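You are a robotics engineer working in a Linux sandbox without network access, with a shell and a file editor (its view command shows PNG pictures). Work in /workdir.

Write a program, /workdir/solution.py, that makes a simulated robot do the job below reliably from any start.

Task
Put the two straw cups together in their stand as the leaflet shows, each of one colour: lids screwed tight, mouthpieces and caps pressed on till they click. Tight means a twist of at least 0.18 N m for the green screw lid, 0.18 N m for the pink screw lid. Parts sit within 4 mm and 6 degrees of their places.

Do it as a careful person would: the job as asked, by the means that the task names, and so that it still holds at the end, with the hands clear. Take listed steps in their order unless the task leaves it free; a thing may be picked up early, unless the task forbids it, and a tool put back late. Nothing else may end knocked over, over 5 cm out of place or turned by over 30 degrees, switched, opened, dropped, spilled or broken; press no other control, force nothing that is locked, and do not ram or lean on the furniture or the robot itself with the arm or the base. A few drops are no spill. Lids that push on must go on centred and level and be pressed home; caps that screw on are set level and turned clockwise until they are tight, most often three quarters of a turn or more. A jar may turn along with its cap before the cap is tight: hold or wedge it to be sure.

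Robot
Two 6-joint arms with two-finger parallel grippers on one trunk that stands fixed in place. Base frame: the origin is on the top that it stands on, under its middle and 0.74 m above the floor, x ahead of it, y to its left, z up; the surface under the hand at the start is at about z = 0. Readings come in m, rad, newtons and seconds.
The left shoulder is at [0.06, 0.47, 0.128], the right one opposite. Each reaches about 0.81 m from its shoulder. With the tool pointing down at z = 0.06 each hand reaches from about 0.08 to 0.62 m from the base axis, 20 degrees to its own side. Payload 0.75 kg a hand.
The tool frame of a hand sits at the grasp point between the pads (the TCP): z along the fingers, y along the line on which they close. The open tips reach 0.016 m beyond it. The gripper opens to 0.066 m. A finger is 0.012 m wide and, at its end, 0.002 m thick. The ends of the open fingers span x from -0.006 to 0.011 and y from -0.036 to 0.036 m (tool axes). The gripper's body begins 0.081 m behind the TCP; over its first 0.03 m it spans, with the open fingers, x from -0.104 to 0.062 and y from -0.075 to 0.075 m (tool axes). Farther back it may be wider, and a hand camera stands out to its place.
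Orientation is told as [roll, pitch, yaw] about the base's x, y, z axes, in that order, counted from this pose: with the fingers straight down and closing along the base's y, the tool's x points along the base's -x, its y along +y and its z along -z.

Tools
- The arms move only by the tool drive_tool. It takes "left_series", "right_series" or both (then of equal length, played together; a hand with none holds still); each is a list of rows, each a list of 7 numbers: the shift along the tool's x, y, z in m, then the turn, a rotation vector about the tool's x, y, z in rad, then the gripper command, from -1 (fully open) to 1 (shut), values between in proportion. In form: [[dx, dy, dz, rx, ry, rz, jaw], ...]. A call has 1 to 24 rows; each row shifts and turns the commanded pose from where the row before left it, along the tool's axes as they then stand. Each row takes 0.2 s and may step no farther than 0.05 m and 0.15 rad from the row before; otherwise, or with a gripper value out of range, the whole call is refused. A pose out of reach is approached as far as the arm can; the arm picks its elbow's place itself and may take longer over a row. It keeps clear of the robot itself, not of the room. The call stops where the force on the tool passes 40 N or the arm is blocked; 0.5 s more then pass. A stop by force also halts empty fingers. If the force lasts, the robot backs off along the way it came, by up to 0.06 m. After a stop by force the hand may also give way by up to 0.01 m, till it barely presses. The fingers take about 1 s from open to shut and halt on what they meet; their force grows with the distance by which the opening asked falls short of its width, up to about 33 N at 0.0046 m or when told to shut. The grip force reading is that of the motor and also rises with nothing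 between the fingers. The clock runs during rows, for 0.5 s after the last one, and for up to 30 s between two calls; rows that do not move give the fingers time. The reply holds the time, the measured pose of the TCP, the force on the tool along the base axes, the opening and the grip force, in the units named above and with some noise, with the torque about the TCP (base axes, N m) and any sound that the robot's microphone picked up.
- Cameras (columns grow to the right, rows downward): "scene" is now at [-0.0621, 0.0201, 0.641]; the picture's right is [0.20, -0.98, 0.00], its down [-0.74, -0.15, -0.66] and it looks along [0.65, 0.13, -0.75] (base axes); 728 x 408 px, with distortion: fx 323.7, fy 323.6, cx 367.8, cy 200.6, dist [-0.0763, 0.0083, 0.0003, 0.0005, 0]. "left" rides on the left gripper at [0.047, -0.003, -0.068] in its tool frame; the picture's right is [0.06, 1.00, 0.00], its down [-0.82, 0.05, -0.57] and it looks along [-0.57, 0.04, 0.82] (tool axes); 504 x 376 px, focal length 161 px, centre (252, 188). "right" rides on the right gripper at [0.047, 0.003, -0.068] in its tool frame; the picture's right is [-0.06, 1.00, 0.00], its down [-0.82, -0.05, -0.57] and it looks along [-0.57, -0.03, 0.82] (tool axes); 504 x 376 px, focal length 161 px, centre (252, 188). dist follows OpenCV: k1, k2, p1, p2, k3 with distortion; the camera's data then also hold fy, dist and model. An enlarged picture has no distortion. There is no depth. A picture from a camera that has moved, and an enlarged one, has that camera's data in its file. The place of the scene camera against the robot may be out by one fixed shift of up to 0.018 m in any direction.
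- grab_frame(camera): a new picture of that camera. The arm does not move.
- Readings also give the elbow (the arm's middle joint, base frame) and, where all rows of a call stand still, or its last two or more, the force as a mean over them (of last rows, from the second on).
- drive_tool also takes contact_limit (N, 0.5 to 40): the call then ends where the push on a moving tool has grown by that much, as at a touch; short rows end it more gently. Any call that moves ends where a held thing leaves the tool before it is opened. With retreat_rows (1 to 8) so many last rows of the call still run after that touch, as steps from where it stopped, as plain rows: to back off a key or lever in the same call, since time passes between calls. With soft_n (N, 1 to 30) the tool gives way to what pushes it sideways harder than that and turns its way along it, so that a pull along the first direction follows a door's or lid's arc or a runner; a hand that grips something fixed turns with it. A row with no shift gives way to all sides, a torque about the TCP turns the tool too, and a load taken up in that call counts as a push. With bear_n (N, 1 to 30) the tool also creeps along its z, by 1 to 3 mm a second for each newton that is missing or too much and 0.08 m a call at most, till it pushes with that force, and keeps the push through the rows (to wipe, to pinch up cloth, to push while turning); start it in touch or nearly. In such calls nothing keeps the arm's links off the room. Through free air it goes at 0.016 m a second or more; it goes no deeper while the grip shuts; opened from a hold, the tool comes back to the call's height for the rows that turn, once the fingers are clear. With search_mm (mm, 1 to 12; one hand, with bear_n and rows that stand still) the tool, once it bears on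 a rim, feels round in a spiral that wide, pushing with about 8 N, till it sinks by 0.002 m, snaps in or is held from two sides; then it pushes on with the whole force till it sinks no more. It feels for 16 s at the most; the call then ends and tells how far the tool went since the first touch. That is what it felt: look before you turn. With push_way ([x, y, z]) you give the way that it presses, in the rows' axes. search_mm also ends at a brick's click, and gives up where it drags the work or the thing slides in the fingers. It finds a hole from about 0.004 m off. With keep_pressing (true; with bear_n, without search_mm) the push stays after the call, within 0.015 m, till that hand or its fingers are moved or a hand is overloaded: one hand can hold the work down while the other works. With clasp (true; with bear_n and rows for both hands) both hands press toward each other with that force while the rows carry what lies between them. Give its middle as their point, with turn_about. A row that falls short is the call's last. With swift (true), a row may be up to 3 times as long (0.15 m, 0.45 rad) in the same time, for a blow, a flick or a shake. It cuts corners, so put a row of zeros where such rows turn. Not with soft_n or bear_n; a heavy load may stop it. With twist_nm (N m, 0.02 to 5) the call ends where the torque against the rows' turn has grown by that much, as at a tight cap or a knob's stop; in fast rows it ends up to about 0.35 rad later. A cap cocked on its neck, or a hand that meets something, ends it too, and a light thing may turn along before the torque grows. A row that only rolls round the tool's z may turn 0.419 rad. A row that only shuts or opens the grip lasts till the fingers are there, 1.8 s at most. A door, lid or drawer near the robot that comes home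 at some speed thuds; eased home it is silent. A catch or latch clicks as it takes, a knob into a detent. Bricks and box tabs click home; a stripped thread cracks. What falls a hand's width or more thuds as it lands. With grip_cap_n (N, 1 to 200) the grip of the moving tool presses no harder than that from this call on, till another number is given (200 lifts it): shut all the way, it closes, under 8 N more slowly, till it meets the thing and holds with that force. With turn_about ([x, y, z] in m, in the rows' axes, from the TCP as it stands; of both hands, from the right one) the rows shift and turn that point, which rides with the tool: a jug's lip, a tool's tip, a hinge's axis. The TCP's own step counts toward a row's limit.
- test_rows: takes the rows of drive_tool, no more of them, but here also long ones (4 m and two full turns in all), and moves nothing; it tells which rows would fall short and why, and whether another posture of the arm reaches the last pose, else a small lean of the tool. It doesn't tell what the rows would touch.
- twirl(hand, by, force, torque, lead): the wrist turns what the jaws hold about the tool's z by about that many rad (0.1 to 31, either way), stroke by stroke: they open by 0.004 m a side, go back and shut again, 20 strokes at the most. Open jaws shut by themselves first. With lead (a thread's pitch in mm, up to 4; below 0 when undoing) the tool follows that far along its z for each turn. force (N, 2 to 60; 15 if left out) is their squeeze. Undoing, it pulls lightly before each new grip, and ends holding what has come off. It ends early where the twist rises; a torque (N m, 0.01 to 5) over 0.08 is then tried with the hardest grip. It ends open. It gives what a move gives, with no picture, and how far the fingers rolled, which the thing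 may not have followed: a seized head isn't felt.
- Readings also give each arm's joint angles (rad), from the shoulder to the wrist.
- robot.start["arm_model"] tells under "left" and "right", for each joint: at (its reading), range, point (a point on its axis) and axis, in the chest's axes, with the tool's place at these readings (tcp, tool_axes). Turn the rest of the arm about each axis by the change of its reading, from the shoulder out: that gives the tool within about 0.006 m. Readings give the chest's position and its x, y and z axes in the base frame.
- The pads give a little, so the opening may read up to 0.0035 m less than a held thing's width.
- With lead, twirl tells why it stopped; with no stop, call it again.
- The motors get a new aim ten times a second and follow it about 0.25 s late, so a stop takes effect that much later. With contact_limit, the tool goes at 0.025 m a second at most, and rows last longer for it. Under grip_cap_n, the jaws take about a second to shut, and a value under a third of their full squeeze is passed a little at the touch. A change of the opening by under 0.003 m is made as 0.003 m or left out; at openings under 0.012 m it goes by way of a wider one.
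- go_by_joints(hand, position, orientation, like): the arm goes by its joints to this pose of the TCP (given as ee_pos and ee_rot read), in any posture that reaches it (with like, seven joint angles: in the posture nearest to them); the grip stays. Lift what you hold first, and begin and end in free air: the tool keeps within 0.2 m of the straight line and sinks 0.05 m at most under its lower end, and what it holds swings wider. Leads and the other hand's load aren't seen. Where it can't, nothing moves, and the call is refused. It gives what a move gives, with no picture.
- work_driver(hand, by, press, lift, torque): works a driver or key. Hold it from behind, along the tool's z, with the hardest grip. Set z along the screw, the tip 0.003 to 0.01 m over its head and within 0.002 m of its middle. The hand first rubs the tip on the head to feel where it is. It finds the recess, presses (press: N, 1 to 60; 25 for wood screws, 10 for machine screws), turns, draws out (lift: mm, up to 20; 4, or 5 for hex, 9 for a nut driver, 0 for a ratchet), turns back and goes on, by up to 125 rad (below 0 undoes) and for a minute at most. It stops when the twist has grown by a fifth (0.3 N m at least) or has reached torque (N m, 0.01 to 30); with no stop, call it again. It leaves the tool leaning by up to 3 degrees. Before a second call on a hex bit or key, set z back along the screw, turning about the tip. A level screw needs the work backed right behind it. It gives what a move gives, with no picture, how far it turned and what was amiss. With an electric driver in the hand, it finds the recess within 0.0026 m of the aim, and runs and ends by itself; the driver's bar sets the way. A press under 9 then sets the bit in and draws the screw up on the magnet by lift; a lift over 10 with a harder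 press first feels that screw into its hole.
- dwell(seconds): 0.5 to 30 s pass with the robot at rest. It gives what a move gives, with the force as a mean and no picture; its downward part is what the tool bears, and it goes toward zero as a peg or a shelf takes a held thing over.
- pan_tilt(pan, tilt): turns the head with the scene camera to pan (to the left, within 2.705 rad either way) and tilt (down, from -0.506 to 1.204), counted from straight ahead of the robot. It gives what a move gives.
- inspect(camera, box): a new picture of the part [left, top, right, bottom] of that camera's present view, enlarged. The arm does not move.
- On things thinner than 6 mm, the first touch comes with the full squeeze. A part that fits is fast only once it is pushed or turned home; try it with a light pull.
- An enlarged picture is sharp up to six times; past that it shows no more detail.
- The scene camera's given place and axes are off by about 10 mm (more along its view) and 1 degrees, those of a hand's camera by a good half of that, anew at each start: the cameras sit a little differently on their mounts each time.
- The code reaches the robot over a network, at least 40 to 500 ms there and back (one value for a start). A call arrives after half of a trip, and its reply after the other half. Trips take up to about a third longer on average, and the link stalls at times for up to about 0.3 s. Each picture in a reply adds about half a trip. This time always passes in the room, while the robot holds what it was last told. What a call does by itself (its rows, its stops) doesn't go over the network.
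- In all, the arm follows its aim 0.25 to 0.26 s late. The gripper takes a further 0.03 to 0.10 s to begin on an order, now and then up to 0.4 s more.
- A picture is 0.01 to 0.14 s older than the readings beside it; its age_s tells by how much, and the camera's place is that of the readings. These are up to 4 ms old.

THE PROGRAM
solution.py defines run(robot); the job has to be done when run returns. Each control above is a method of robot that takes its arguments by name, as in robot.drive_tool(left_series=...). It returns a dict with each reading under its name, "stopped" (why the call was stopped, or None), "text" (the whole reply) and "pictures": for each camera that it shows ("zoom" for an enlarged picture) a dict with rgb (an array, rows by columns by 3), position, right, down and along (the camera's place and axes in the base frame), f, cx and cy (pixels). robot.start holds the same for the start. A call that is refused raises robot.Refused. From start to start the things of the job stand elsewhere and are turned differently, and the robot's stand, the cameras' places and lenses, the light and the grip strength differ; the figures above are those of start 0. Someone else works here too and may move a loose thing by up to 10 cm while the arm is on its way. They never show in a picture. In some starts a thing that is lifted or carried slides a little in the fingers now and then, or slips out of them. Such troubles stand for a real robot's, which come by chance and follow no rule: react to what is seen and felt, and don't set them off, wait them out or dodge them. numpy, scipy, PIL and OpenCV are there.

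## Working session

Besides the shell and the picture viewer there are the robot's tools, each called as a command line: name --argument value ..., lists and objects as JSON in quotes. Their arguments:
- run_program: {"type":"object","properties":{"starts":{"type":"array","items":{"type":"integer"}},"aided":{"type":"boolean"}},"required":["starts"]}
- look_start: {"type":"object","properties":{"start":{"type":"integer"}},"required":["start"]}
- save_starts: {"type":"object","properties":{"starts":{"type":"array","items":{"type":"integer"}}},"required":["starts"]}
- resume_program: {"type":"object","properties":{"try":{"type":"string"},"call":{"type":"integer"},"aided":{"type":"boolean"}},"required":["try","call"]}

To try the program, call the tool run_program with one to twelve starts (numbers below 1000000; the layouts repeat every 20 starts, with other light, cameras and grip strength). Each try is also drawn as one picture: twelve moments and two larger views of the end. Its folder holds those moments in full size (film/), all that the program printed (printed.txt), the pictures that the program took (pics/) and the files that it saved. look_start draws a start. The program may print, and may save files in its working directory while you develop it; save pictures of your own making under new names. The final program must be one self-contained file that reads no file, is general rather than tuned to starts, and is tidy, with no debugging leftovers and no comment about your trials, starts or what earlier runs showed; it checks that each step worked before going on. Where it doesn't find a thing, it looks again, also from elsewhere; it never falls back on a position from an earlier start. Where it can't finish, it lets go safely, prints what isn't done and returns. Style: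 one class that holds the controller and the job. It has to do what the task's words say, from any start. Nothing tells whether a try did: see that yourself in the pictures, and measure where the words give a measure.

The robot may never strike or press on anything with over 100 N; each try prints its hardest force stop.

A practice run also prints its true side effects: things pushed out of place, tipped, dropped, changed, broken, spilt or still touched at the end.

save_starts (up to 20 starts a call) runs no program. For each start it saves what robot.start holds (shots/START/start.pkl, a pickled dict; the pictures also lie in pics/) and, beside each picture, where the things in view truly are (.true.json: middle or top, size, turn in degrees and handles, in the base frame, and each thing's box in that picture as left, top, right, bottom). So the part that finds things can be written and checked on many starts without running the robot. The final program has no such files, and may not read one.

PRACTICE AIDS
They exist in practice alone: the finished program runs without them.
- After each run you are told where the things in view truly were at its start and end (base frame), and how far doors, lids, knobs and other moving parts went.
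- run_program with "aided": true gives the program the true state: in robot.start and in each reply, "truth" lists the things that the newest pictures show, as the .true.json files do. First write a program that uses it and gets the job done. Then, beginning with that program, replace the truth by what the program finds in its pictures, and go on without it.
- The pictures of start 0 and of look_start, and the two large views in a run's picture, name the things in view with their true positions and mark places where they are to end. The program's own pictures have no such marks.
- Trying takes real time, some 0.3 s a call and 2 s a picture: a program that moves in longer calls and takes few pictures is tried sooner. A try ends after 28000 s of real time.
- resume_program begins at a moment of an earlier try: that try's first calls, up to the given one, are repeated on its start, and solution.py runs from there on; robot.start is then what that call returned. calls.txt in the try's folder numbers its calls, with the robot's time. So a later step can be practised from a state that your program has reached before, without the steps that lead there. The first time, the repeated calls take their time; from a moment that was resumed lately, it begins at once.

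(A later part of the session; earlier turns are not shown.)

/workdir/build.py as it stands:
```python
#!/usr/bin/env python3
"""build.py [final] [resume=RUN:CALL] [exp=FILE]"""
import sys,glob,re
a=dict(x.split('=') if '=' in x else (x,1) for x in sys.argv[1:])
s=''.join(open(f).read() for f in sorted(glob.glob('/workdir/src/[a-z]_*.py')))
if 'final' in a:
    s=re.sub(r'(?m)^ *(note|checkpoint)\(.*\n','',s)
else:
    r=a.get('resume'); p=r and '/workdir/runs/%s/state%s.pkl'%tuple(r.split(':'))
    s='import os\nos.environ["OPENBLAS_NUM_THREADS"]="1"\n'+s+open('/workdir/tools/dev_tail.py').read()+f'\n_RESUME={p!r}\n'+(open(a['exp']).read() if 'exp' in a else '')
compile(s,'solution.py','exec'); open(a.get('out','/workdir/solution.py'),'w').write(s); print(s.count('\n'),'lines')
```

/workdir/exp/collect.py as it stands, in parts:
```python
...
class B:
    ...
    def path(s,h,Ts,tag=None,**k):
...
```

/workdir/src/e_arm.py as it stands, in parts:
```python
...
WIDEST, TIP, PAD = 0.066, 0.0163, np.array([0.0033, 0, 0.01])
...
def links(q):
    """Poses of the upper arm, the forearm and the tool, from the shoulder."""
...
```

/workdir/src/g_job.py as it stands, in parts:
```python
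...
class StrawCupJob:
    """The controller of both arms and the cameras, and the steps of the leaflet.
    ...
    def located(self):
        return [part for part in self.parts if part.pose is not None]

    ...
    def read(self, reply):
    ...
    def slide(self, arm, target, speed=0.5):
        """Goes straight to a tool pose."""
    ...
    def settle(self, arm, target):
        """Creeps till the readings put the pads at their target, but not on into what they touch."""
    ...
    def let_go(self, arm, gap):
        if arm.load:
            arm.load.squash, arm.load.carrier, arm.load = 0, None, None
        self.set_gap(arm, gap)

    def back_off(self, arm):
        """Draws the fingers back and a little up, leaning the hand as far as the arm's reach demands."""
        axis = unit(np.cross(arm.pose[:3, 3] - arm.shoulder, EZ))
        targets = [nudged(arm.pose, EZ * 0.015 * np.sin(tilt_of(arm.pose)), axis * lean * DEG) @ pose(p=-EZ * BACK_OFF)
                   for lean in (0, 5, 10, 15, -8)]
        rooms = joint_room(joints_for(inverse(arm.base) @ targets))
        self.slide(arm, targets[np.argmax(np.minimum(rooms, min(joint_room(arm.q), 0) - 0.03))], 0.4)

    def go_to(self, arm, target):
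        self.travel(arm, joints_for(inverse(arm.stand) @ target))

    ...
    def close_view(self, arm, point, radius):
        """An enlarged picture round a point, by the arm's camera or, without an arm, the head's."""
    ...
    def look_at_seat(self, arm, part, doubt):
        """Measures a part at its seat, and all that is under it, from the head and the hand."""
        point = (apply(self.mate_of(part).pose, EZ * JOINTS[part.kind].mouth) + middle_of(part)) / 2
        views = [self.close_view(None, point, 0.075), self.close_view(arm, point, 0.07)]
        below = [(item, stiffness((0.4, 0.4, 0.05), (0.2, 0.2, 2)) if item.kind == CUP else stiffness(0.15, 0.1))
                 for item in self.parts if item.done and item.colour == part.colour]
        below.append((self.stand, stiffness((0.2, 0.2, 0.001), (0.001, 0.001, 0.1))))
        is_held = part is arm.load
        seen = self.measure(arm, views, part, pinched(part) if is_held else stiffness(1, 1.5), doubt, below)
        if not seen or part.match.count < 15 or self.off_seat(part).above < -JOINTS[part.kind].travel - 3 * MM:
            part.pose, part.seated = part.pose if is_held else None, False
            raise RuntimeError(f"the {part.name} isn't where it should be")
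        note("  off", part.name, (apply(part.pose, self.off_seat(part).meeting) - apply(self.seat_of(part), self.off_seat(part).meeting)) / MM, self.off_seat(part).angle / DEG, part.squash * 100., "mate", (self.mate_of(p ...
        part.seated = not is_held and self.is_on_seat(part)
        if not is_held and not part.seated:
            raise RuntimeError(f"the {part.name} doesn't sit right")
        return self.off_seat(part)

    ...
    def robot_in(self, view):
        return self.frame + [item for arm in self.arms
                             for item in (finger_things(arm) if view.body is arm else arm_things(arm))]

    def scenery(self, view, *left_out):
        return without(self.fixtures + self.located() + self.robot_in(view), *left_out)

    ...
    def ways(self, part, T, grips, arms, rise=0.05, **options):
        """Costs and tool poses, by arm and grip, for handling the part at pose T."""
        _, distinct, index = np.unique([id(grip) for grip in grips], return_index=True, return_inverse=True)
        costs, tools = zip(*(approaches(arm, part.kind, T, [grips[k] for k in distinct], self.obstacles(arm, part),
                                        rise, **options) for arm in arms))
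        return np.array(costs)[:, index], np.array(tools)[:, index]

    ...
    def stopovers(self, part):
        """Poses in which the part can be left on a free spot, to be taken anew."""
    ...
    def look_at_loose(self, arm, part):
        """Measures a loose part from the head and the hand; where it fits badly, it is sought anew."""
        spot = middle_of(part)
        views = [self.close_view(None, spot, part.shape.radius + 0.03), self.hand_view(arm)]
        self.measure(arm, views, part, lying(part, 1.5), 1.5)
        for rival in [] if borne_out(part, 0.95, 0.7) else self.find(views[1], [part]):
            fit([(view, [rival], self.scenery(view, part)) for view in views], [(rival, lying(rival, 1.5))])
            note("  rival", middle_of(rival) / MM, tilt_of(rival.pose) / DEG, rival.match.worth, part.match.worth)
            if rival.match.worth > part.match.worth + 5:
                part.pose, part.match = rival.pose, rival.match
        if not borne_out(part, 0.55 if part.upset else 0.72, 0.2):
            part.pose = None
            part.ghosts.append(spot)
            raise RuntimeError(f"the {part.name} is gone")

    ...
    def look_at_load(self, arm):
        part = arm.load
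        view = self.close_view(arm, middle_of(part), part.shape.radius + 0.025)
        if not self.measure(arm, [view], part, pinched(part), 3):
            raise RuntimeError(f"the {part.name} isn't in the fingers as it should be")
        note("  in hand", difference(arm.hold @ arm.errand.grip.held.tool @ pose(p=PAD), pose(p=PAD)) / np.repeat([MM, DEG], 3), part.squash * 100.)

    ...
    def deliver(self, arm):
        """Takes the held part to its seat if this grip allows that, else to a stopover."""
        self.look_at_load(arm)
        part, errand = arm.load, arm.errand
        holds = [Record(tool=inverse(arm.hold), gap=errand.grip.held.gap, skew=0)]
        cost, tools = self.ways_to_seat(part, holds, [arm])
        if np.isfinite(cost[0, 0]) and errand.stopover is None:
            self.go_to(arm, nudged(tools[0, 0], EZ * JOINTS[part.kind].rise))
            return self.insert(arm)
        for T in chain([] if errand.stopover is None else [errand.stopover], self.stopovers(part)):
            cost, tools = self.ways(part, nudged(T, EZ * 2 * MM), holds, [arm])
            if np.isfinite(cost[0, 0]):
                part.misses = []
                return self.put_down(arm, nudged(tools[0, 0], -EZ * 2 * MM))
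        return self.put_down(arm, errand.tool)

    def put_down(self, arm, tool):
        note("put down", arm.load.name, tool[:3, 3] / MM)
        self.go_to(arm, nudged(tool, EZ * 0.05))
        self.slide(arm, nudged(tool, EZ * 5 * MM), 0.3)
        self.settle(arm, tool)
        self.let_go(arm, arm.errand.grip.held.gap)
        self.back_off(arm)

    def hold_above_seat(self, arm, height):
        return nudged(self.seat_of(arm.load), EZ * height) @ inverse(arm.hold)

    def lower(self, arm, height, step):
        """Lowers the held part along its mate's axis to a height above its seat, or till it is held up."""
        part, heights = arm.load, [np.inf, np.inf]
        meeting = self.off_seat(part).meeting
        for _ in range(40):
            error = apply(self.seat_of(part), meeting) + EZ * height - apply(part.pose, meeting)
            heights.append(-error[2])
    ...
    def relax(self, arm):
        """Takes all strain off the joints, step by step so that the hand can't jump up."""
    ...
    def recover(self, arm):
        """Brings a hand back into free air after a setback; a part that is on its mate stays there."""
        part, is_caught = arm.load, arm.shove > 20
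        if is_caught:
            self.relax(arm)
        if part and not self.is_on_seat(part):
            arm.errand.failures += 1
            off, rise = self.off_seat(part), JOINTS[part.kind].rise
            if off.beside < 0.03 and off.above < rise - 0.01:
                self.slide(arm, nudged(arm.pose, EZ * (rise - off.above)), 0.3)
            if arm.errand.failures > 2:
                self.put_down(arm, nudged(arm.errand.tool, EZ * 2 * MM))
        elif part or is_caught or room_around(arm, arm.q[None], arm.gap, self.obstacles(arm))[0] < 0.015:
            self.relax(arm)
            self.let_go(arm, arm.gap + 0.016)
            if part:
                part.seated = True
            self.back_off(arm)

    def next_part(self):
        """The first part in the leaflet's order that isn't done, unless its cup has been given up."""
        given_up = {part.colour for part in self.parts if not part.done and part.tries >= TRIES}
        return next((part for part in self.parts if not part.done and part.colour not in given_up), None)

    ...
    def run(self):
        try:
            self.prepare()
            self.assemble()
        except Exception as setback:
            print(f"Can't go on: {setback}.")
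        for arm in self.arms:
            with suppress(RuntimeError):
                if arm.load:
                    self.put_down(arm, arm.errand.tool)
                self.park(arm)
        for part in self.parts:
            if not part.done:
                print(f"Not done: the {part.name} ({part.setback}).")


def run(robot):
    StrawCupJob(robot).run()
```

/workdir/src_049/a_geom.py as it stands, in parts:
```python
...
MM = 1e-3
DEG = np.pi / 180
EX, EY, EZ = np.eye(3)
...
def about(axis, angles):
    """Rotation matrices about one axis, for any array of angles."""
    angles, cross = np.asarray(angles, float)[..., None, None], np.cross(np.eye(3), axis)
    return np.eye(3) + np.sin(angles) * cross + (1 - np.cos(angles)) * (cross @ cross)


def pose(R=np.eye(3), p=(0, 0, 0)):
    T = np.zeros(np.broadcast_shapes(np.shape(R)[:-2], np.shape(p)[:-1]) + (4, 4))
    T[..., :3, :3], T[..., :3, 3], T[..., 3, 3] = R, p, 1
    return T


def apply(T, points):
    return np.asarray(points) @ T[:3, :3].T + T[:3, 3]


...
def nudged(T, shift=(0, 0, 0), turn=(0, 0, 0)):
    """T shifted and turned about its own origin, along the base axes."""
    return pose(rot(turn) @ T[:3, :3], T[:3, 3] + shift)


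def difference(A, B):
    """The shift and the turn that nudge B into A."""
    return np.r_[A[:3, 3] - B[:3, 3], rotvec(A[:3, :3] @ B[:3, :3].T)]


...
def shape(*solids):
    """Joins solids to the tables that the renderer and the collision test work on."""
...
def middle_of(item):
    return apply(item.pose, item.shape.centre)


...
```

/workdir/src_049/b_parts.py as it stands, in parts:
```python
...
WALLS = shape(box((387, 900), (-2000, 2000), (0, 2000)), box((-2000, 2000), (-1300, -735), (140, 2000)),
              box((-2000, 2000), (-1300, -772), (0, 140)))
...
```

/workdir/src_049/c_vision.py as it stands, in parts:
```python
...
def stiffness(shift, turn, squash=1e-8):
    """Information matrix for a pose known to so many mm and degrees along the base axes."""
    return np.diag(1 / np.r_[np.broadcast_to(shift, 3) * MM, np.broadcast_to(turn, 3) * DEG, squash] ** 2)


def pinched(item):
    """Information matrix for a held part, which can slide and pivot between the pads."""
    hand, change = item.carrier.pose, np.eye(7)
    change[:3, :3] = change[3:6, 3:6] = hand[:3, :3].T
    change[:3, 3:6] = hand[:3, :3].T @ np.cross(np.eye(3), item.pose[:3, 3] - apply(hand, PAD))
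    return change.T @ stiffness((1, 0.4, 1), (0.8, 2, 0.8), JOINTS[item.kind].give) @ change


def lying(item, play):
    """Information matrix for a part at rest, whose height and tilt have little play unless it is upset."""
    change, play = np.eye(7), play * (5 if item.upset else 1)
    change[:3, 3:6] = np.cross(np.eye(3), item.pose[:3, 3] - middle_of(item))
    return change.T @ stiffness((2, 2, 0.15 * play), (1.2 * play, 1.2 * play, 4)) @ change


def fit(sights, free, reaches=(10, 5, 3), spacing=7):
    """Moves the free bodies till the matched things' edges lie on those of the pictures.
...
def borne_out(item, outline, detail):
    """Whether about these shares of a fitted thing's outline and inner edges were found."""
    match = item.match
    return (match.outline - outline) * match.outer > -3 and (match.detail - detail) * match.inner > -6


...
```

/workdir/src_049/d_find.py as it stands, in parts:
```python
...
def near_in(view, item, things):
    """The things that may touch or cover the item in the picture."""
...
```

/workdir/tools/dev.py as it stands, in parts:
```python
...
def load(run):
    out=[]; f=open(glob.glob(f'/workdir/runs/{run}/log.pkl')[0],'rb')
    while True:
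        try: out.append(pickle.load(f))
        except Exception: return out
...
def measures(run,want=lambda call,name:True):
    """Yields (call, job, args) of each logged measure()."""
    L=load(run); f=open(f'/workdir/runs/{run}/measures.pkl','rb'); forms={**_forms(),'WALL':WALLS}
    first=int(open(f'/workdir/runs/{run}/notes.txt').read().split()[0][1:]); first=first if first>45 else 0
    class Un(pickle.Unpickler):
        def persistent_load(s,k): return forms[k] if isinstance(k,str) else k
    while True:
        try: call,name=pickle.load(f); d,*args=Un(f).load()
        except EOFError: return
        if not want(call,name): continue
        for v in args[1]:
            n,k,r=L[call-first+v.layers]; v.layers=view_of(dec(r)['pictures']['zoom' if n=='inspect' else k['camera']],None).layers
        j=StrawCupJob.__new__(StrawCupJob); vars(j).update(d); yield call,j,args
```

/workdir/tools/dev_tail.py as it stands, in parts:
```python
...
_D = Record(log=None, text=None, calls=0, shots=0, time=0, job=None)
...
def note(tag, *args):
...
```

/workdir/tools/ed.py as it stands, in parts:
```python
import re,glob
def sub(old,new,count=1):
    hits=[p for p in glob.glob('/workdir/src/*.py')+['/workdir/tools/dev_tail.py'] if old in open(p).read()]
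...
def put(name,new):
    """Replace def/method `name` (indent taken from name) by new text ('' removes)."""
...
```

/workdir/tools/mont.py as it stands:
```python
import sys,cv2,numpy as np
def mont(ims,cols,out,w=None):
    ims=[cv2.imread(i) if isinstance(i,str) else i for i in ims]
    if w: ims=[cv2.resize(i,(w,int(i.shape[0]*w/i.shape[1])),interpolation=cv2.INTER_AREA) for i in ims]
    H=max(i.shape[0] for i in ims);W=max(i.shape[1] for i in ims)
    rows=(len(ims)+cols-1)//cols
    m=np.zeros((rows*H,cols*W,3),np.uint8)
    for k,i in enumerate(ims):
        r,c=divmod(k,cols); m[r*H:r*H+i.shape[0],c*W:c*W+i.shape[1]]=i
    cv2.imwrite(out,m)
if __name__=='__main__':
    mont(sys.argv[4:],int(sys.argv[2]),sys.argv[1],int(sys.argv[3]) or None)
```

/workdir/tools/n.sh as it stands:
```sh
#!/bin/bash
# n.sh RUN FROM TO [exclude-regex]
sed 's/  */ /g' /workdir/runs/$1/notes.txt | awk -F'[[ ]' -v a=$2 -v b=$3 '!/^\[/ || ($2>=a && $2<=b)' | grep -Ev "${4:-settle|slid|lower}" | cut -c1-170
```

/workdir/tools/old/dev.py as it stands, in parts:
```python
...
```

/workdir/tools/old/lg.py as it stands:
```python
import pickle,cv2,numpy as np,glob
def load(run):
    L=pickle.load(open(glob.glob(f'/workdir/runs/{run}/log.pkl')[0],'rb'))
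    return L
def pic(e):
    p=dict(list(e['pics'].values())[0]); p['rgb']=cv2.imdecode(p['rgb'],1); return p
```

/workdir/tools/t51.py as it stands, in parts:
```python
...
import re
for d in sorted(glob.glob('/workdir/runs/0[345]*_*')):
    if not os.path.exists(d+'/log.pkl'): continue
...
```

```bash
cd /workdir; rm -rf src_053; cp -r src src_053; cd tools; python3 ed.py near_in placed thing; cat > /tmp/e.py <<'EOF'
from ed import *
put('    measure','''
    def other_poses(self, arm, part, prior):
        """Poses to try for a part that fits badly; a held one may have swung far between the pads."""
        steps = 7 * self.random.normal(size=(24, 7)) @ np.linalg.cholesky(inverse(prior(part))).T
        yield from (nudged(part.pose, step[:3], step[3:6]) for step in steps)
        for angle, depth in product(range(-84, 85, 12), (-7, 0, 7)) if arm.load else ():
            yield arm.pose @ pose(about(EY, angle * DEG), PAD + EZ * depth * MM) @ pose(p=-PAD) @ arm.hold

    def measure(self, arm, views, part, prior, doubt, also_free=()):
        """Fits the hand and the part to the pictures; False if they don't show the part about there.

        prior gives the information on a part's pose at a doubt of 1.
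        """
        def fit_all(reaches):
            fit([(view, marks, self.robot_in(view) + [self.leaflet]) for view in views],
                [(arm, stiffness(1.2, 0.2)), (part, prior(part) / doubt ** 2), *also_free], reaches)

        marks = self.fixtures + self.located()
        fit_all((22, 14, 8, 5, 4) if doubt > 1.5 else (9, 5, 4))
        if not borne_out(part, 0.78, 0.55):
            note("  WIDER", part.name, part.match.outline, part.match.outer, part.match.detail, part.match.inner)
            trials = [Record(**{**vars(part), "pose": T}) for T in self.other_poses(arm, part, prior)]
            for trial in trials:
                fit([(view, [trial], near_in(view, trial, self.scenery(view, part))) for view in views],
                    [(trial, prior(trial) / 25)], (30, 22, 14, 8, 5, 4))
            best = max((trial for trial in [part] + trials if trial.match.total >= part.match.total / 3),
                       key=lambda trial: trial.match.worth)
            part.pose, part.squash = best.pose, best.squash
            fit_all((9, 5, 4))
        arm.base, is_seen = arm.pose @ inverse(links(arm.q)[2]), borne_out(part, 0.42 if part.upset else 0.6, 0.4)
        note("  measure", difference(arm.pose, arm.stand @ links(arm.q)[2]) / np.repeat([MM, DEG], 3), part.name, part.match.outline, part.match.outer, part.match.detail, part.match.inner, *[note("m", v, marks, self.robot_in(v)) or "" for v in views])
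        if arm.load:
            arm.hold = inverse(arm.pose) @ part.pose if is_seen else arm.hold
            part.pose = arm.pose @ arm.hold
        return is_seen
''')
sub('pinched(part) if is_held else stiffness(1, 1.5), doubt, below)','pinched if is_held else lambda _: stiffness(1, 1.5), doubt, below)')
sub('self.measure(arm, views, part, lying(part, 1.5), 1.5)','self.measure(arm, views, part, lying, 1.5)')
sub('[(rival, lying(rival, 1.5))])','[(rival, lying(rival))])')
sub('def lying(item, play):','def lying(item, play=1.5):')
sub('''        part = arm.load
        view = self.close_view(arm, middle_of(part), part.shape.radius + 0.025)
        if not self.measure(arm, [view], part, pinched(part), 3):''','''        part = arm.load
        views = [self.close_view(camera, middle_of(part), part.shape.radius + 0.025) for camera in (None, arm)]
        if not self.measure(arm, views, part, pinched, 3):''')
sub('''        for T in chain([] if errand.stopover is None else [errand.stopover], self.stopovers(part)):
            cost, tools = self.ways(part, nudged(T, EZ * 2 * MM), holds, [arm])
            if np.isfinite(cost[0, 0]):
                part.misses = []
                return self.put_down(arm, nudged(tools[0, 0], -EZ * 2 * MM))
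        return self.put_down(arm, errand.tool)
''','''        spots = [T for T in (errand.stopover, *self.stopovers(part)) if T is not None]
        for height, T in product((2 * MM, 0.014, 0.03), spots):
            cost, tools = self.ways(part, nudged(T, EZ * height), holds, [arm])
            if np.isfinite(cost[0, 0]):
                part.misses = []
                return self.put_down(arm, nudged(tools[0, 0], -EZ * 2 * MM))
        return self.put_back(arm)
''')
put('    put_down','''
    def put_down(self, arm, tool):
        note("put down", arm.load.name, tool[:3, 3] / MM)
        self.go_to(arm, nudged(tool, EZ * 0.05))
        with suppress(RuntimeError):  # a part that touches down early is let go there
            self.slide(arm, nudged(tool, EZ * 5 * MM), 0.3)
            self.settle(arm, tool)
        self.relax(arm)
        self.let_go(arm, arm.errand.grip.held.gap)
        self.back_off(arm)

    def put_back(self, arm):
        """Leaves the held part where it was taken, with the hand as much higher as the part now hangs lower."""
        then, now = (apply(arm.errand.tool @ hold, arm.load.shape.points)[:, 2].min()
                     for hold in (inverse(arm.errand.grip.tool), arm.hold))
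        self.put_down(arm, nudged(arm.errand.tool, EZ * max(then - now, MM)))
''')
sub('self.put_down(arm, nudged(arm.errand.tool, EZ * 2 * MM))','self.put_back(arm)')
sub('self.put_down(arm, arm.errand.tool)','self.put_back(arm)')
EOF
python3 /tmp/e.py 2>&1 || (cp /tmp/e.py ./_e.py && python3 _e.py); cd ..; grep -n "chain\|lying(" src/*.py; diff -r src src_053 | head -5; grep -n "measure" tools/dev_tail.py
```

```text
def near_in(view, item, things):
    """The things that may touch or cover the item in the picture."""
    eye = eye_of(view)[:3, 3]
    sight = np.array([middle_of(t) for t in [item] + things]) - eye
    spread_of = np.arcsin(np.minimum([t.shape.radius for t in [item] + things] / norm(sight), 1))
    apart = np.arccos(np.clip(unit(sight) @ unit(sight[0]), -1, 1))
    return [t for t, close in zip(things, (apart < spread_of + spread_of[0] + 0.03)[1:]) if close]

def placed(part, T):
    return Record(**{**vars(part), "pose": T, "carrier": None, "squash": 0})

def thing(name, form, T, colour=None, carrier=None):
    return Record(name=name, shape=form, pose=T, colour=colour, carrier=carrier, squash=0)

Traceback (most recent call last):
  File "/tmp/e.py", line 1, in <module>
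    from ed import *
ModuleNotFoundError: No module named 'ed'
src/a_geom.py:9:from itertools import chain, product
src/c_vision.py:247:def lying(item, play=1.5):
src/d_find.py:202:            fit([sight], [(guess, lying(guess, 1))], (4, 3), 5)
src/g_job.py:350:        fit([(view, [guess], known)], [(guess, lying(guess, 0.2))], (6, 3), 5)
src/g_job.py:529:            fit([(view, [rival], self.scenery(view, part)) for view in views], [(rival, lying(rival))])
diff -r src/c_vision.py src_053/c_vision.py
247c247
< def lying(item, play=1.5):
---
> def lying(item, play):
49:def _dump_measure(job, arm, views, *rest):
50:    pack = _Pack(_D.measures)
53:    _pickle.dump((_D.calls, rest[0].name), _D.measures)
55:    _D.measures.flush()
56:    return _measure(job, arm, views, *rest)
59:_measure = StrawCupJob.measure
93:    _D.measures, StrawCupJob.measure = open("measures.pkl", "wb"), _dump_measure
```

```bash
cd /workdir; rm -f tools/_e.py; cat tools/dev_tail.py; cat exp/e8.py
```

```text
# ============================================================================ development wrapper
import os as _os, pickle as _pickle, time as _time, traceback as _traceback
np.set_printoptions(precision=2, suppress=True, linewidth=200)
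cv2.setNumThreads(1)
_D = Record(log=None, text=None, calls=0, shots=0, time=0, job=None)


def _fmt(a):
    if isinstance(a, (float, np.floating)): return f"{a:.2f}"
    if isinstance(a, (list, tuple)): return "(" + " ".join(map(_fmt, a)) + ")"
    return str(a)


def overlay(view, matched, others=[], scale=2, spacing=6):
    im = (view.layers[..., 2::-1] ** 2 - 4).clip(0, 255); im = (255 * (im / 255) ** .75).astype(np.uint8)
    im = cv2.resize(im, None, fx=scale, fy=scale, interpolation=cv2.INTER_CUBIC)
    e = expected_edges(view, matched, others, spacing)
    for p, b in zip(e.pixel, e.border):
        cv2.circle(im, tuple(np.round(((p + .5) * scale - .5) * 16).astype(int)), 14, (0, 255, 255) if b else (255, 255, 0), -1, cv2.LINE_AA, 4)
    return im


def note(tag, *args):
    if args and hasattr(args[0], "layers"):
        _D.shots += 1
        if _D.text: cv2.imwrite(f"o{_D.shots:03d}_{tag}.jpg", overlay(*args, scale=1 if args[0].size[0] > 600 else 1.5), [1, 85])
        args = (f"o{_D.shots:03d}",)
        return
    print(f"[{_D.calls} o{_D.shots}]", tag, *map(_fmt, args), file=_D.text, flush=True)


def checkpoint(job):
    if _D.text:
        _pickle.dump({k: v for k, v in vars(job).items() if k != "robot"}, open(f"state{_D.calls}.pkl", "wb"))
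    note("checkpoint", _D.time)


def _forms():
    return {**{k: v for k, v in globals().items() if isinstance(v, Record) and hasattr(v, "cones")}, **SHAPES}


class _Pack(_pickle.Pickler):
    def persistent_id(self, x):
        return self.names.get(id(x))


def _dump_measure(job, arm, views, *rest):
    pack = _Pack(_D.measures)
    pack.names = {id(v): k for k, v in _forms().items()}
    pack.names.update({id(v.layers): k - len(views) + 1 for k, v in enumerate(views)})
    _pickle.dump((_D.calls, rest[0].name), _D.measures)
    pack.dump(({k: v for k, v in vars(job).items() if k not in ("robot", "reply")}, arm, views, *rest))
    _D.measures.flush()
    return _measure(job, arm, views, *rest)


_measure = StrawCupJob.measure


def _refresh(job):
    fresh = StrawCupJob(job.robot)
    for part, new in zip(job.parts + job.arms, fresh.parts + fresh.arms):
        for k, v in vars(new).items(): vars(part).setdefault(k, v)
    for part in job.parts: part.shape = SHAPES[part.kind]
    job.furnish()
    for k, v in vars(fresh).items(): vars(job).setdefault(k, v)


class _Logged:
    def __init__(self, robot, start):
        self._robot, self.start, self.Refused = robot, start, robot.Refused
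        self._keep("start", {}, start)

    def _keep(self, name, args, reply):
        r = dict(reply)
        r["pictures"] = {c: {**p, "rgb": cv2.imencode(".png", p["rgb"])[1]} for c, p in reply["pictures"].items()}
        _pickle.dump((name, args, r), _D.log); _D.log.flush()

    def __getattr__(self, name):
        def call(**args):
            reply = getattr(self._robot, name)(**args)
            _D.calls += 1; _D.time = reply.get("time", _D.time)
            self._keep(name, args, reply)
            if reply.get("heard"): note("HEARD", reply["heard"])
            return reply
        return call


def run(robot):
    _D.log, _D.text = open("log.pkl", "wb"), open("notes.txt", "w")
    _D.measures, StrawCupJob.measure = open("measures.pkl", "wb"), _dump_measure
    try:
        if robot.start["time"] > 1 and _RESUME:
            start = _pickle.load(open(_os.path.dirname(_RESUME) + "/log.pkl", "rb"))[2]
            for p in start["pictures"].values(): p["rgb"] = cv2.imdecode(p["rgb"], 1)
            job = StrawCupJob(_Logged(robot, start))
            vars(job).update(_pickle.load(open(_RESUME, "rb")))
            _D.calls = int(_os.path.basename(_RESUME)[5:-4])
            _refresh(job)
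            StrawCupJob.prepare = lambda self: None
        else:
            job = StrawCupJob(_Logged(robot, robot.start))
        (_experiment if "_experiment" in globals() else StrawCupJob.run)(job)
    except Exception:
        note("CRASH", _traceback.format_exc()); print(_traceback.format_exc()[-100:])
    note("cpu", _time.process_time(), "sim", _D.time)
def _experiment(job):
    first=job.next_part()
    StrawCupJob.next_part=lambda self: None if first.done or first.tries>7 else first
    job.run()
```

```bash
cd /workdir; sed -i 's/from itertools import chain, product/from itertools import product/' src/a_geom.py; python3 - <<'EOF'
p='tools/dev_tail.py'; s=open(p).read()
s=s.replace("    _pickle.dump((_D.calls, rest[0].name)","    pack.names[id(rest[1])] = rest[1].__name__\n    _pickle.dump((_D.calls, rest[0].name)"); open(p,'w').write(s)
p='tools/dev.py'; s=open(p).read()
s=s.replace("'WALL':WALLS}","'WALL':WALLS,'pinched':pinched,'lying':lying,'<lambda>':lambda _:stiffness(1,1.5)}")
s=s.replace("        if not want(call,name): continue\n","        if not want(call,name): continue\n        if not callable(args[3]): args[3]=pinched if args[0].load else forms['<lambda>'] if len(args)>5 else lying\n"); open(p,'w').write(s)
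EOF
cd tools; cat > t53.py <<'EOF'
from dev import *
import dev
for call,j,args in measures('053_start318',lambda c,n:367<=c<=413):
    if len(args[1])<2: continue
    t=time.time(); ok=j.measure(*args); arm=args[0]
    print(call,ok,'axis',arm.hold[:3,2],'pad',apply(inverse(arm.hold),PAD)[2]/MM,'%.1f s'%(time.time()-t))
EOF
python3 t53.py
```

```text
[0 o0]   WIDER pink valve straw 0.06 51 0.46 54
[0 o2]   measure [ 0.89 -0.32  0.48 -0.22  0.36 -0.31] pink valve straw 0.89 90 0.54 52  
367 True axis [ 0.07 -0.04 -1.  ] pad 102.40808821566199 4.9 s
[0 o2]   WIDER pink valve straw 0.08 48 0.37 63
[0 o4]   measure [ 0.4  -1.52  0.64 -0.02 -0.23  0.01] pink valve straw 0.89 66 0.55 42  
371 True axis [ 0.07 -0.1  -0.99] pad 102.61259379579036 4.7 s
[0 o4]   WIDER pink valve straw 0.09 45 0.34 64
[0 o6]   measure [ 0.17 -2.19  1.95  0.06 -0.11  0.04] pink valve straw 0.77 52 0.53 49  
375 True axis [ 0.09 -0.18 -0.98] pad 105.24703485296664 4.7 s
[0 o6]   WIDER pink valve straw 0.02 43 0.35 57
[0 o8]   measure [ 0.68 -1.11  4.82 -0.51 -0.61  0.77] pink valve straw 0.38 8 0.78 9  
383 True axis [ 0.87 -0.3   0.4 ] pad 126.07095876383978 4.4 s
[0 o8]   WIDER pink valve straw 0.05 43 0.37 71
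[0 o10]   measure [ 0.03 -3.48  5.66 -0.04 -0.52  0.2 ] pink valve straw 0.50 2 0.79 19  
391 True axis [ 0.94 -0.18  0.29] pad 122.93185759214442 4.4 s
[0 o10]   WIDER pink valve straw 0.11 35 0.44 16
[0 o12]   measure [-0.37 -0.3   0.19  0.11 -0.03 -0.18] pink valve straw 0.06 16 0.27 37  
398 False axis [ 0.39 -0.14 -0.91] pad 114.88393799232297 4.8 s
[0 o12]   WIDER pink valve straw 0.05 37 0.16 38
[0 o14]   measure [-0.61 -0.39 -0.06  0.11 -0.25 -0.18] pink valve straw 0.08 24 0.60 20  
404 False axis [ 0.33 -0.11 -0.94] pad 112.13063100266785 4.9 s
[0 o14]   WIDER pink valve straw 0.43 82 0.42 59
[0 o16]   measure [ 0.11  0.22  0.03 -0.37 -0.05 -0.1 ] pink valve straw 0.99 83 0.71 38  
410 True axis [ 0.05 -0.02 -1.  ] pad 90.00142177728448 5.3 s
```

```bash
cd /workdir/tools; cat > t54.py <<'EOF'
from dev import *
import dev
out=[]
dev.note=lambda t,*a:out.append((t,a))
for d in sorted(glob.glob('/workdir/runs/0[345]*_*'))[int(sys.argv[1])::2]:
    if not os.path.exists(d+'/measures.pkl') or '053_start318' in d or not os.path.exists(d+'/notes.txt'): continue
    lines=open(d+'/notes.txt').read().split('\n')
    W={int(l.split()[0][1:]):lines[k+1] for k,l in enumerate(lines) if 'WIDER' in l}
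    if not W: continue
    try:
      for call,j,args in measures(os.path.basename(d),lambda c,n:c in W):
        if not args[0].load: continue
        if not hasattr(j,'frame'): j.frame=[]
        for p in j.parts: vars(p).setdefault('upset',False)
        out.clear(); h=args[0].hold; ok=j.measure(*args); m=args[2].match
        w=[a for t,a in out if 'WIDER' in t]
        ch=difference(args[0].hold@inverse(h)@pose(p=PAD),pose(p=PAD))/U
        print(os.path.basename(d),call,args[2].kind,len(args[1]),'| was',*(['%.2f %d %.2f %d'%w[0][1:]] if w else ['-']),'| old',' '.join(W[call].split()[-4:]),'| new',ok,'%.2f %d %.2f %d w%.0f'%(m.outline,m.outer,m.detail,m.inner,m.worth),np.round(ch[:5]).astype(int).tolist(),flush=True)
    except Exception as e: print(d,'ERR',repr(e))
EOF
(timeout 550 python3 t54.py 0 > /tmp/a0.txt 2>&1 &); timeout 550 python3 t54.py 1 > /tmp/a1.txt 2>&1; sleep 5; sort /tmp/a0.txt /tmp/a1.txt | cut -c1-170 | head -50
```

```text
030_start17 777 dust cap 1 | was 1.00 78 0.06 18 | old 1.00 77 0.37 19 | new True 1.00 76 0.17 18 w27 [0, 0, 0, 2, 1]
031_start103 622 screw lid 1 | was 0.98 82 0.49 159 | old 0.99 82 0.50 159 | new True 0.99 82 0.47 159 w29 [-1, 0, 1, -4, 0]
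031_start105 622 screw lid 1 | was 0.89 85 0.50 163 | old 0.91 85 0.52 163 | new True 0.86 100 0.52 129 w27 [2, 0, 1, -2, -19]
031_start107 243 handle ring 1 | was 0.67 45 0.56 9 | old 0.97 29 0.75 8 | new True 0.97 31 0.75 8 w13 [-1, 0, 4, -7, -4]
031_start111 977 dust cap 1 | was - | old 0.70 82 0.76 59 | new True 0.74 73 0.76 59 w19 [-1, 0, -1, 0, -1]
036_start200 67 cup 2 | was 0.75 154 0.92 249 | old 0.76 154 0.92 249 | new True 0.76 155 0.92 249 w88 [0, 0, 0, 0, 0]
047_start204 648 cup 1 | was 0.79 38 0.42 60 | old 0.94 49 0.83 82 | new True 0.94 49 0.83 82 w33 [4, 0, 5, 7, -2]
047_start204 665 cup 2 | was 0.76 149 0.83 302 | old 0.77 150 0.84 304 | new True 0.77 149 0.83 303 w85 [0, 0, 0, 0, 0]
047_start204 673 cup 2 | was 0.75 126 0.83 302 | old 0.74 126 0.83 302 | new True 0.74 123 0.85 297 w79 [0, 1, 0, 7, 1]
048_start307 124 cup 1 | was 0.80 59 0.20 65 | old 0.79 58 0.48 66 | new True 0.79 38 0.43 30 w6 [5, 1, 4, 3, -35]
048_start307 127 cup 2 | was 0.67 162 0.42 188 | old 0.68 164 0.46 191 | new True 0.68 158 0.45 186 w7 [0, 0, 0, -1, -1]
048_start307 130 cup 2 | was 0.59 152 0.51 197 | old 0.67 145 0.54 189 | new True 0.64 154 0.48 191 w4 [0, 0, 0, 0, 0]
048_start307 133 cup 2 | was 0.61 155 0.53 191 | old 0.66 152 0.52 193 | new True 0.58 156 0.53 192 w0 [0, 0, -1, 0, 0]
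048_start307 144 cup 2 | was 0.61 155 0.53 193 | old 0.56 154 0.53 192 | new True 0.55 155 0.53 192 w-3 [0, 0, 0, 0, 0]
048_start307 154 cup 2 | was 0.58 154 0.52 189 | old 0.61 147 0.54 195 | new True 0.60 154 0.53 192 w3 [0, 0, 0, 0, 0]
049_start314 64 cup 1 | was 0.66 77 0.83 105 | old 0.97 31 0.52 84 | new True 0.99 76 0.55 87 w32 [1, 0, 0, -1, -9]
049_start314 67 cup 2 | was 0.60 160 0.56 269 | old 0.92 184 0.92 278 | new True 0.92 181 0.91 277 w125 [-1, 1, -1, 3, 8]
053_start418 298 valve straw 2 | was 0.70 56 0.83 125 | old 0.69 54 0.87 127 | new True 0.69 54 0.88 128 w33 [-1, 0, 1, 16, -1]
```

```bash
cd /workdir/tools; python3 - <<'EOF'
from ed import *
sub('''                fit([(view, [trial], near_in(view, trial, self.scenery(view, part))) for view in views],
                    [(trial, prior(trial) / 25)], (30, 22, 14, 8, 5, 4))''','''                fit([(view, [trial], near_in(view, trial, self.scenery(view, part) + [self.leaflet]))
                     for view in views], [(trial, prior(trial) / 25)], (30, 22, 14, 8, 5, 4))''')
EOF
python3 t53.py | grep -v WIDER | cut -c1-150; cd ..; cat > exp/e10.py <<'EOF'
def _experiment(job):
    first=job.next_part()
    for arm in job.arms:
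        if arm.load:
            arm.hold=inverse(arm.errand.grip.held.tool); arm.load.pose=arm.pose@arm.hold
    StrawCupJob.next_part=lambda self: None if first.done or first.tries>9 else first
    job.run()
EOF
./build.py resume=053_start318:367 exp=exp/e10.py; tools/n.sh 053_start405 560 680 'roll|press' | cut -c1-220
```

```text
[0 o2]   measure [ 0.38 -1.67  1.01  0.04  0.23 -0.39] pink valve straw 0.96 70 0.77 22  
367 True axis [-0.01  0.02 -1.  ] pad 96.75094380812229 4.7 s
[0 o4]   measure [ 0.31 -1.12  0.64 -0.11 -0.23 -0.02] pink valve straw 0.94 64 0.68 41  
371 True axis [ 0.01 -0.   -1.  ] pad 102.23759636015384 4.5 s
[0 o6]   measure [ 0.05 -2.38  1.88  0.12 -0.11 -0.01] pink valve straw 0.74 53 0.66 53  
375 True axis [ 0.17 -0.24 -0.96] pad 101.39687796590059 4.4 s
[0 o8]   measure [ 0.72 -0.7   5.67 -0.66 -0.61  0.74] pink valve straw 0.84 58 0.37 41  
383 True axis [ 0.05 -0.3  -0.95] pad 105.45602083874341 4.1 s
[0 o10]   measure [ 0.23 -3.28  5.54 -0.09 -0.48  0.27] pink valve straw 0.00 0 0.44 41  
391 True axis [ 0.94 -0.26 -0.21] pad 119.3744046737502 4.5 s
[0 o12]   measure [-0.57 -0.55  0.15  0.2  -0.1  -0.22] pink valve straw 0.58 43 0.34 38  
398 True axis [-0.01 -0.04 -1.  ] pad 116.27691607703923 4.8 s
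[0 o14]   measure [-0.85 -0.52 -0.11  0.14 -0.32 -0.2 ] pink valve straw 0.18 17 0.39 23  
404 False axis [ 0.33 -0.11 -0.94] pad 112.13063100266785 5.1 s
[0 o16]   measure [ 0.05  0.25  0.   -0.38 -0.06 -0.11] pink valve straw 0.94 81 0.59 46  
410 True axis [ 0.02 -0.02 -1.  ] pad 90.33533397845976 5.4 s
2152 lines
[560 o125] slid [-1.1 -0.8 1.06 -0.36 -0.27 0.35]
[562 o127] measure [ 0.8 -0.22 -0.12 -0.06 0.23 0.31] pink screw lid 0.98 48 0.86 162 
[562 o127] off pink screw lid [-0.28 1.51 -4.93] 0.21 0.00 mate [ -0.33 -69.06 19.67] 0.20
[562 o127] settle [-1.62 -0.36 -6.77] 2.40
[563 o127] settle [ 0.07 1.57 -5.09] 3.00
[564 o127] settle [1.24 0.01 3.46] 0.90
[565 o127] settle [ 1.46 -0.41 3.38] -4.20
[566 o127] settle [ 0.92 0.4 -3.06] -2.20
[567 o127] settle [ 0.61 0.82 -3.27] -0.50
[568 o127] settle [-0.72 1.56 -1.89] 2.30
[570 o127] settle [ 0.21 -0.04 -0.37] 0.30
[618 o127] handles 89.39 (-64 -64 -61 -51 -51 -34 -20 -12 -12 -9 -11 -13 -14 -26 -46 -23 -24 -25)
[618 o127] TROUBLE the pink handles aren't where they should be
[621 o127] slid [ 0.59 -1.34 0.62 -0.02 0.09 -0.21]
[621 o127] checkpoint 763.70
[624 o129] measure [ 0.51 -0.14 -0.05 -0.13 -0.12 -0.12] pink screw lid 0.94 64 0.85 207 
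[624 o129] off pink screw lid [ 0.64 0.8 -7.28] 0.38 0.00 mate [ -2.53 -67.32 19.66] 0.69
[624 o129] checkpoint 768.40
[628 o131] measure [ 0.45 0.02 -0.91 -0.08 -0.19 0.12] pink screw lid 1.00 61 0.89 122 
[628 o131] off pink screw lid [ 0.81 0.49 -7.7 ] 0.44 0.00 mate [ -2.98 -66.81 19.63] 0.34
[629 o131] slid [ 0.67 0.75 -2.94 0.39 0.27 -0.05]
[631 o133] measure [ 1.66 0.02 -0.71 -0.13 0.71 0.07] pink screw lid 0.98 52 0.80 169 
[631 o133] off pink screw lid [ 0.61 0.85 -8.18] 0.53 0.00 mate [ -2.93 -66.51 19.61] 0.15
[631 o133] settle [ 0.07 0.93 -11.61] -2.20
[632 o133] settle [ -0.22 1.34 -10.32] 2.70
[633 o133] settle [ 0.38 0.34 -3.49] 2.50
[634 o133] settle [ 1.04 -0.31 0.42] 2.10
[635 o133] settle [ 0.14 -0.61 0.33] -2.50
[636 o133] settle [-0.3 -0.17 -6.87] -2.50
[637 o133] settle [-0.39 -0.07 -6.77] 2.20
[638 o133] settle [-0.58 0.44 -3.98] 2.50
[639 o133] settle [-0.64 0.52 -0.58] 5.20
[640 o133] settle [-0.57 0.36 -0.41] 9.80
[658 o133] handles -24.85 (49 -55 -56 -53 -54 -54 -49 -20 3 7 8 8 8 8 5 -14 -33 50)
[660 o133] handles -65.13 (-66 -21 -21 -11 -11 -67 -66 -58 -32 -14 -9 -10 -9 -10 -8 -20 -37 -57)
[660 o133] TROUBLE the pink handles aren't where they should be
[663 o133] slid [ 0.11 0.01 -1.84 0.29 0.06 -0.18]
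[663 o133] checkpoint 818.30
[666 o135] measure [-0.02 -0.04 0.58 -0.02 -0.21 -0.03] pink screw lid 0.97 60 0.84 206 
[666 o135] off pink screw lid [ 1.05 0.26 -6.65] 0.28 0.00 mate [ -2.66 -66.61 19.62] 0.28
[666 o135] checkpoint 820.10
[670 o137] measure [ 2.21 0.27 -1.46 0. 0.58 -0.11] pink screw lid 0.98 59 0.93 121 
[670 o137] off pink screw lid [ 0.3 0.2 -8.08] 0.60 0.00 mate [ -1.5 -66.46 19.63] 0.46
[671 o137] slid [-0.96 -1.16 -3.87 0.47 0.37 -0.28]
[673 o139] measure [ 1.96 -0.19 -1.29 -0.06 0.79 0.04] pink screw lid 0.96 49 0.84 171 
[673 o139] off pink screw lid [-0.03 0.68 -8.41] 0.66 0.00 mate [ -1.39 -66.32 19.6 ] 0.61
[673 o139] settle [ -0.86 -0.69 -12.51] -2.50
[674 o139] settle [ -0.35 0.22 -12.31] -0.30
[675 o139] settle [ -0.43 1.34 -10.33] 2.70
[676 o139] settle [ 0.79 0.74 -3.8 ] 1.90
[677 o139] settle [ 0.94 0.92 -0.1 ] 0.90
[678 o139] settle [ 0.85 0.92 -0. ] 0.70
[679 o139] settle [-0.36 -0.4 0.21] 1.20
[680 o139] settle [-0.56 -0.6 -3.68] 0.50
```

resume_program --try "053_start318" --call 367 --aided true

```text
start 318: the program ran to its end; ended at 619 s after 66 calls; force stops 0; side effects: none; picture: runs/054_start318/film.png
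truly, at the start (base frame, m): green cup middle [0.278, 0.218, 0.055], turned -102.0 degrees; green handle ring middle [0.509, 0.381, 0.024], turned -72.0 degrees; green valve straw middle [0.509, 0.231, 0.021], turned -90.0 degrees; pink cup middle [0.092, -0.042, 0.046], turned -89.0 degrees; pink handle ring middle [0.438, -0.235, 0.039], turned -90.0 degrees; pink valve straw middle [0.383, -0.127, 0.027], turned 123.0 degrees; green screw lid middle [0.233, 0.325, 0.023], turned 154.0 degrees; green mouthpiece middle [0.182, -0.084, 0.008], turned 99.0 degrees; green dust cap middle [0.24, 0.131, 0.031], turned -76.0 degrees; pink screw lid middle [0.275, -0.24, 0.023], turned -90.0 degrees; pink mouthpiece middle [0.205, -0.044, 0.008], turned -69.0 degrees; pink dust cap middle [0.175, -0.246, 0.022], turned 141.0 degrees; white cup stand middle [0.36, 0.05, 0.024], turned -90.0 degrees; straw cup board middle [0.36, 0.05, 0.044], turned -90.0 degrees; straw cup leaflet middle [0.639, 0.068, 0.133], turned -91.0 degrees
truly, at the end (base frame, m): green cup middle [0.36, 0.118, 0.065], turned -94.0 degrees; green handle ring middle [0.36, 0.118, 0.074], turned -89.0 degrees; green valve straw middle [0.359, 0.118, 0.088], turned -149.0 degrees; pink cup middle [0.36, -0.018, 0.065], turned -119.0 degrees; pink handle ring middle [0.36, -0.018, 0.074], turned -90.0 degrees; pink valve straw middle [0.36, -0.018, 0.088], turned 60.0 degrees; green screw lid middle [0.233, 0.325, 0.023], turned 154.0 degrees; green mouthpiece middle [0.182, -0.084, 0.008], turned 99.0 degrees; green dust cap middle [0.24, 0.131, 0.031], turned -76.0 degrees; pink screw lid middle [0.275, -0.24, 0.023], turned -90.0 degrees; pink mouthpiece middle [0.204, -0.043, 0.008],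 turned -73.0 degrees; pink dust cap middle [0.175, -0.246, 0.022], turned 141.0 degrees; yellow t-shirt middle [0.335, 0.668, 0.032], its own corners (two of the hem, then the upper outer ends) [[0.34, 0.589, 0.001], [0.332, 0.661, 0.001], [0.434, 0.717, 0.001], [0.259, 0.613, 0.001]], the middle of its top edge [0.358, 0.752, 0.005], 21% lying open
Not done: the green screw lid (not begun).
Not done: the pink screw lid (not begun).
Not done: the green mouthpiece (not begun).
Not done: the pink mouthpiece (not begun).
Not done: the green dust cap (not begun).
Not done: the pink dust cap (not begun).
```

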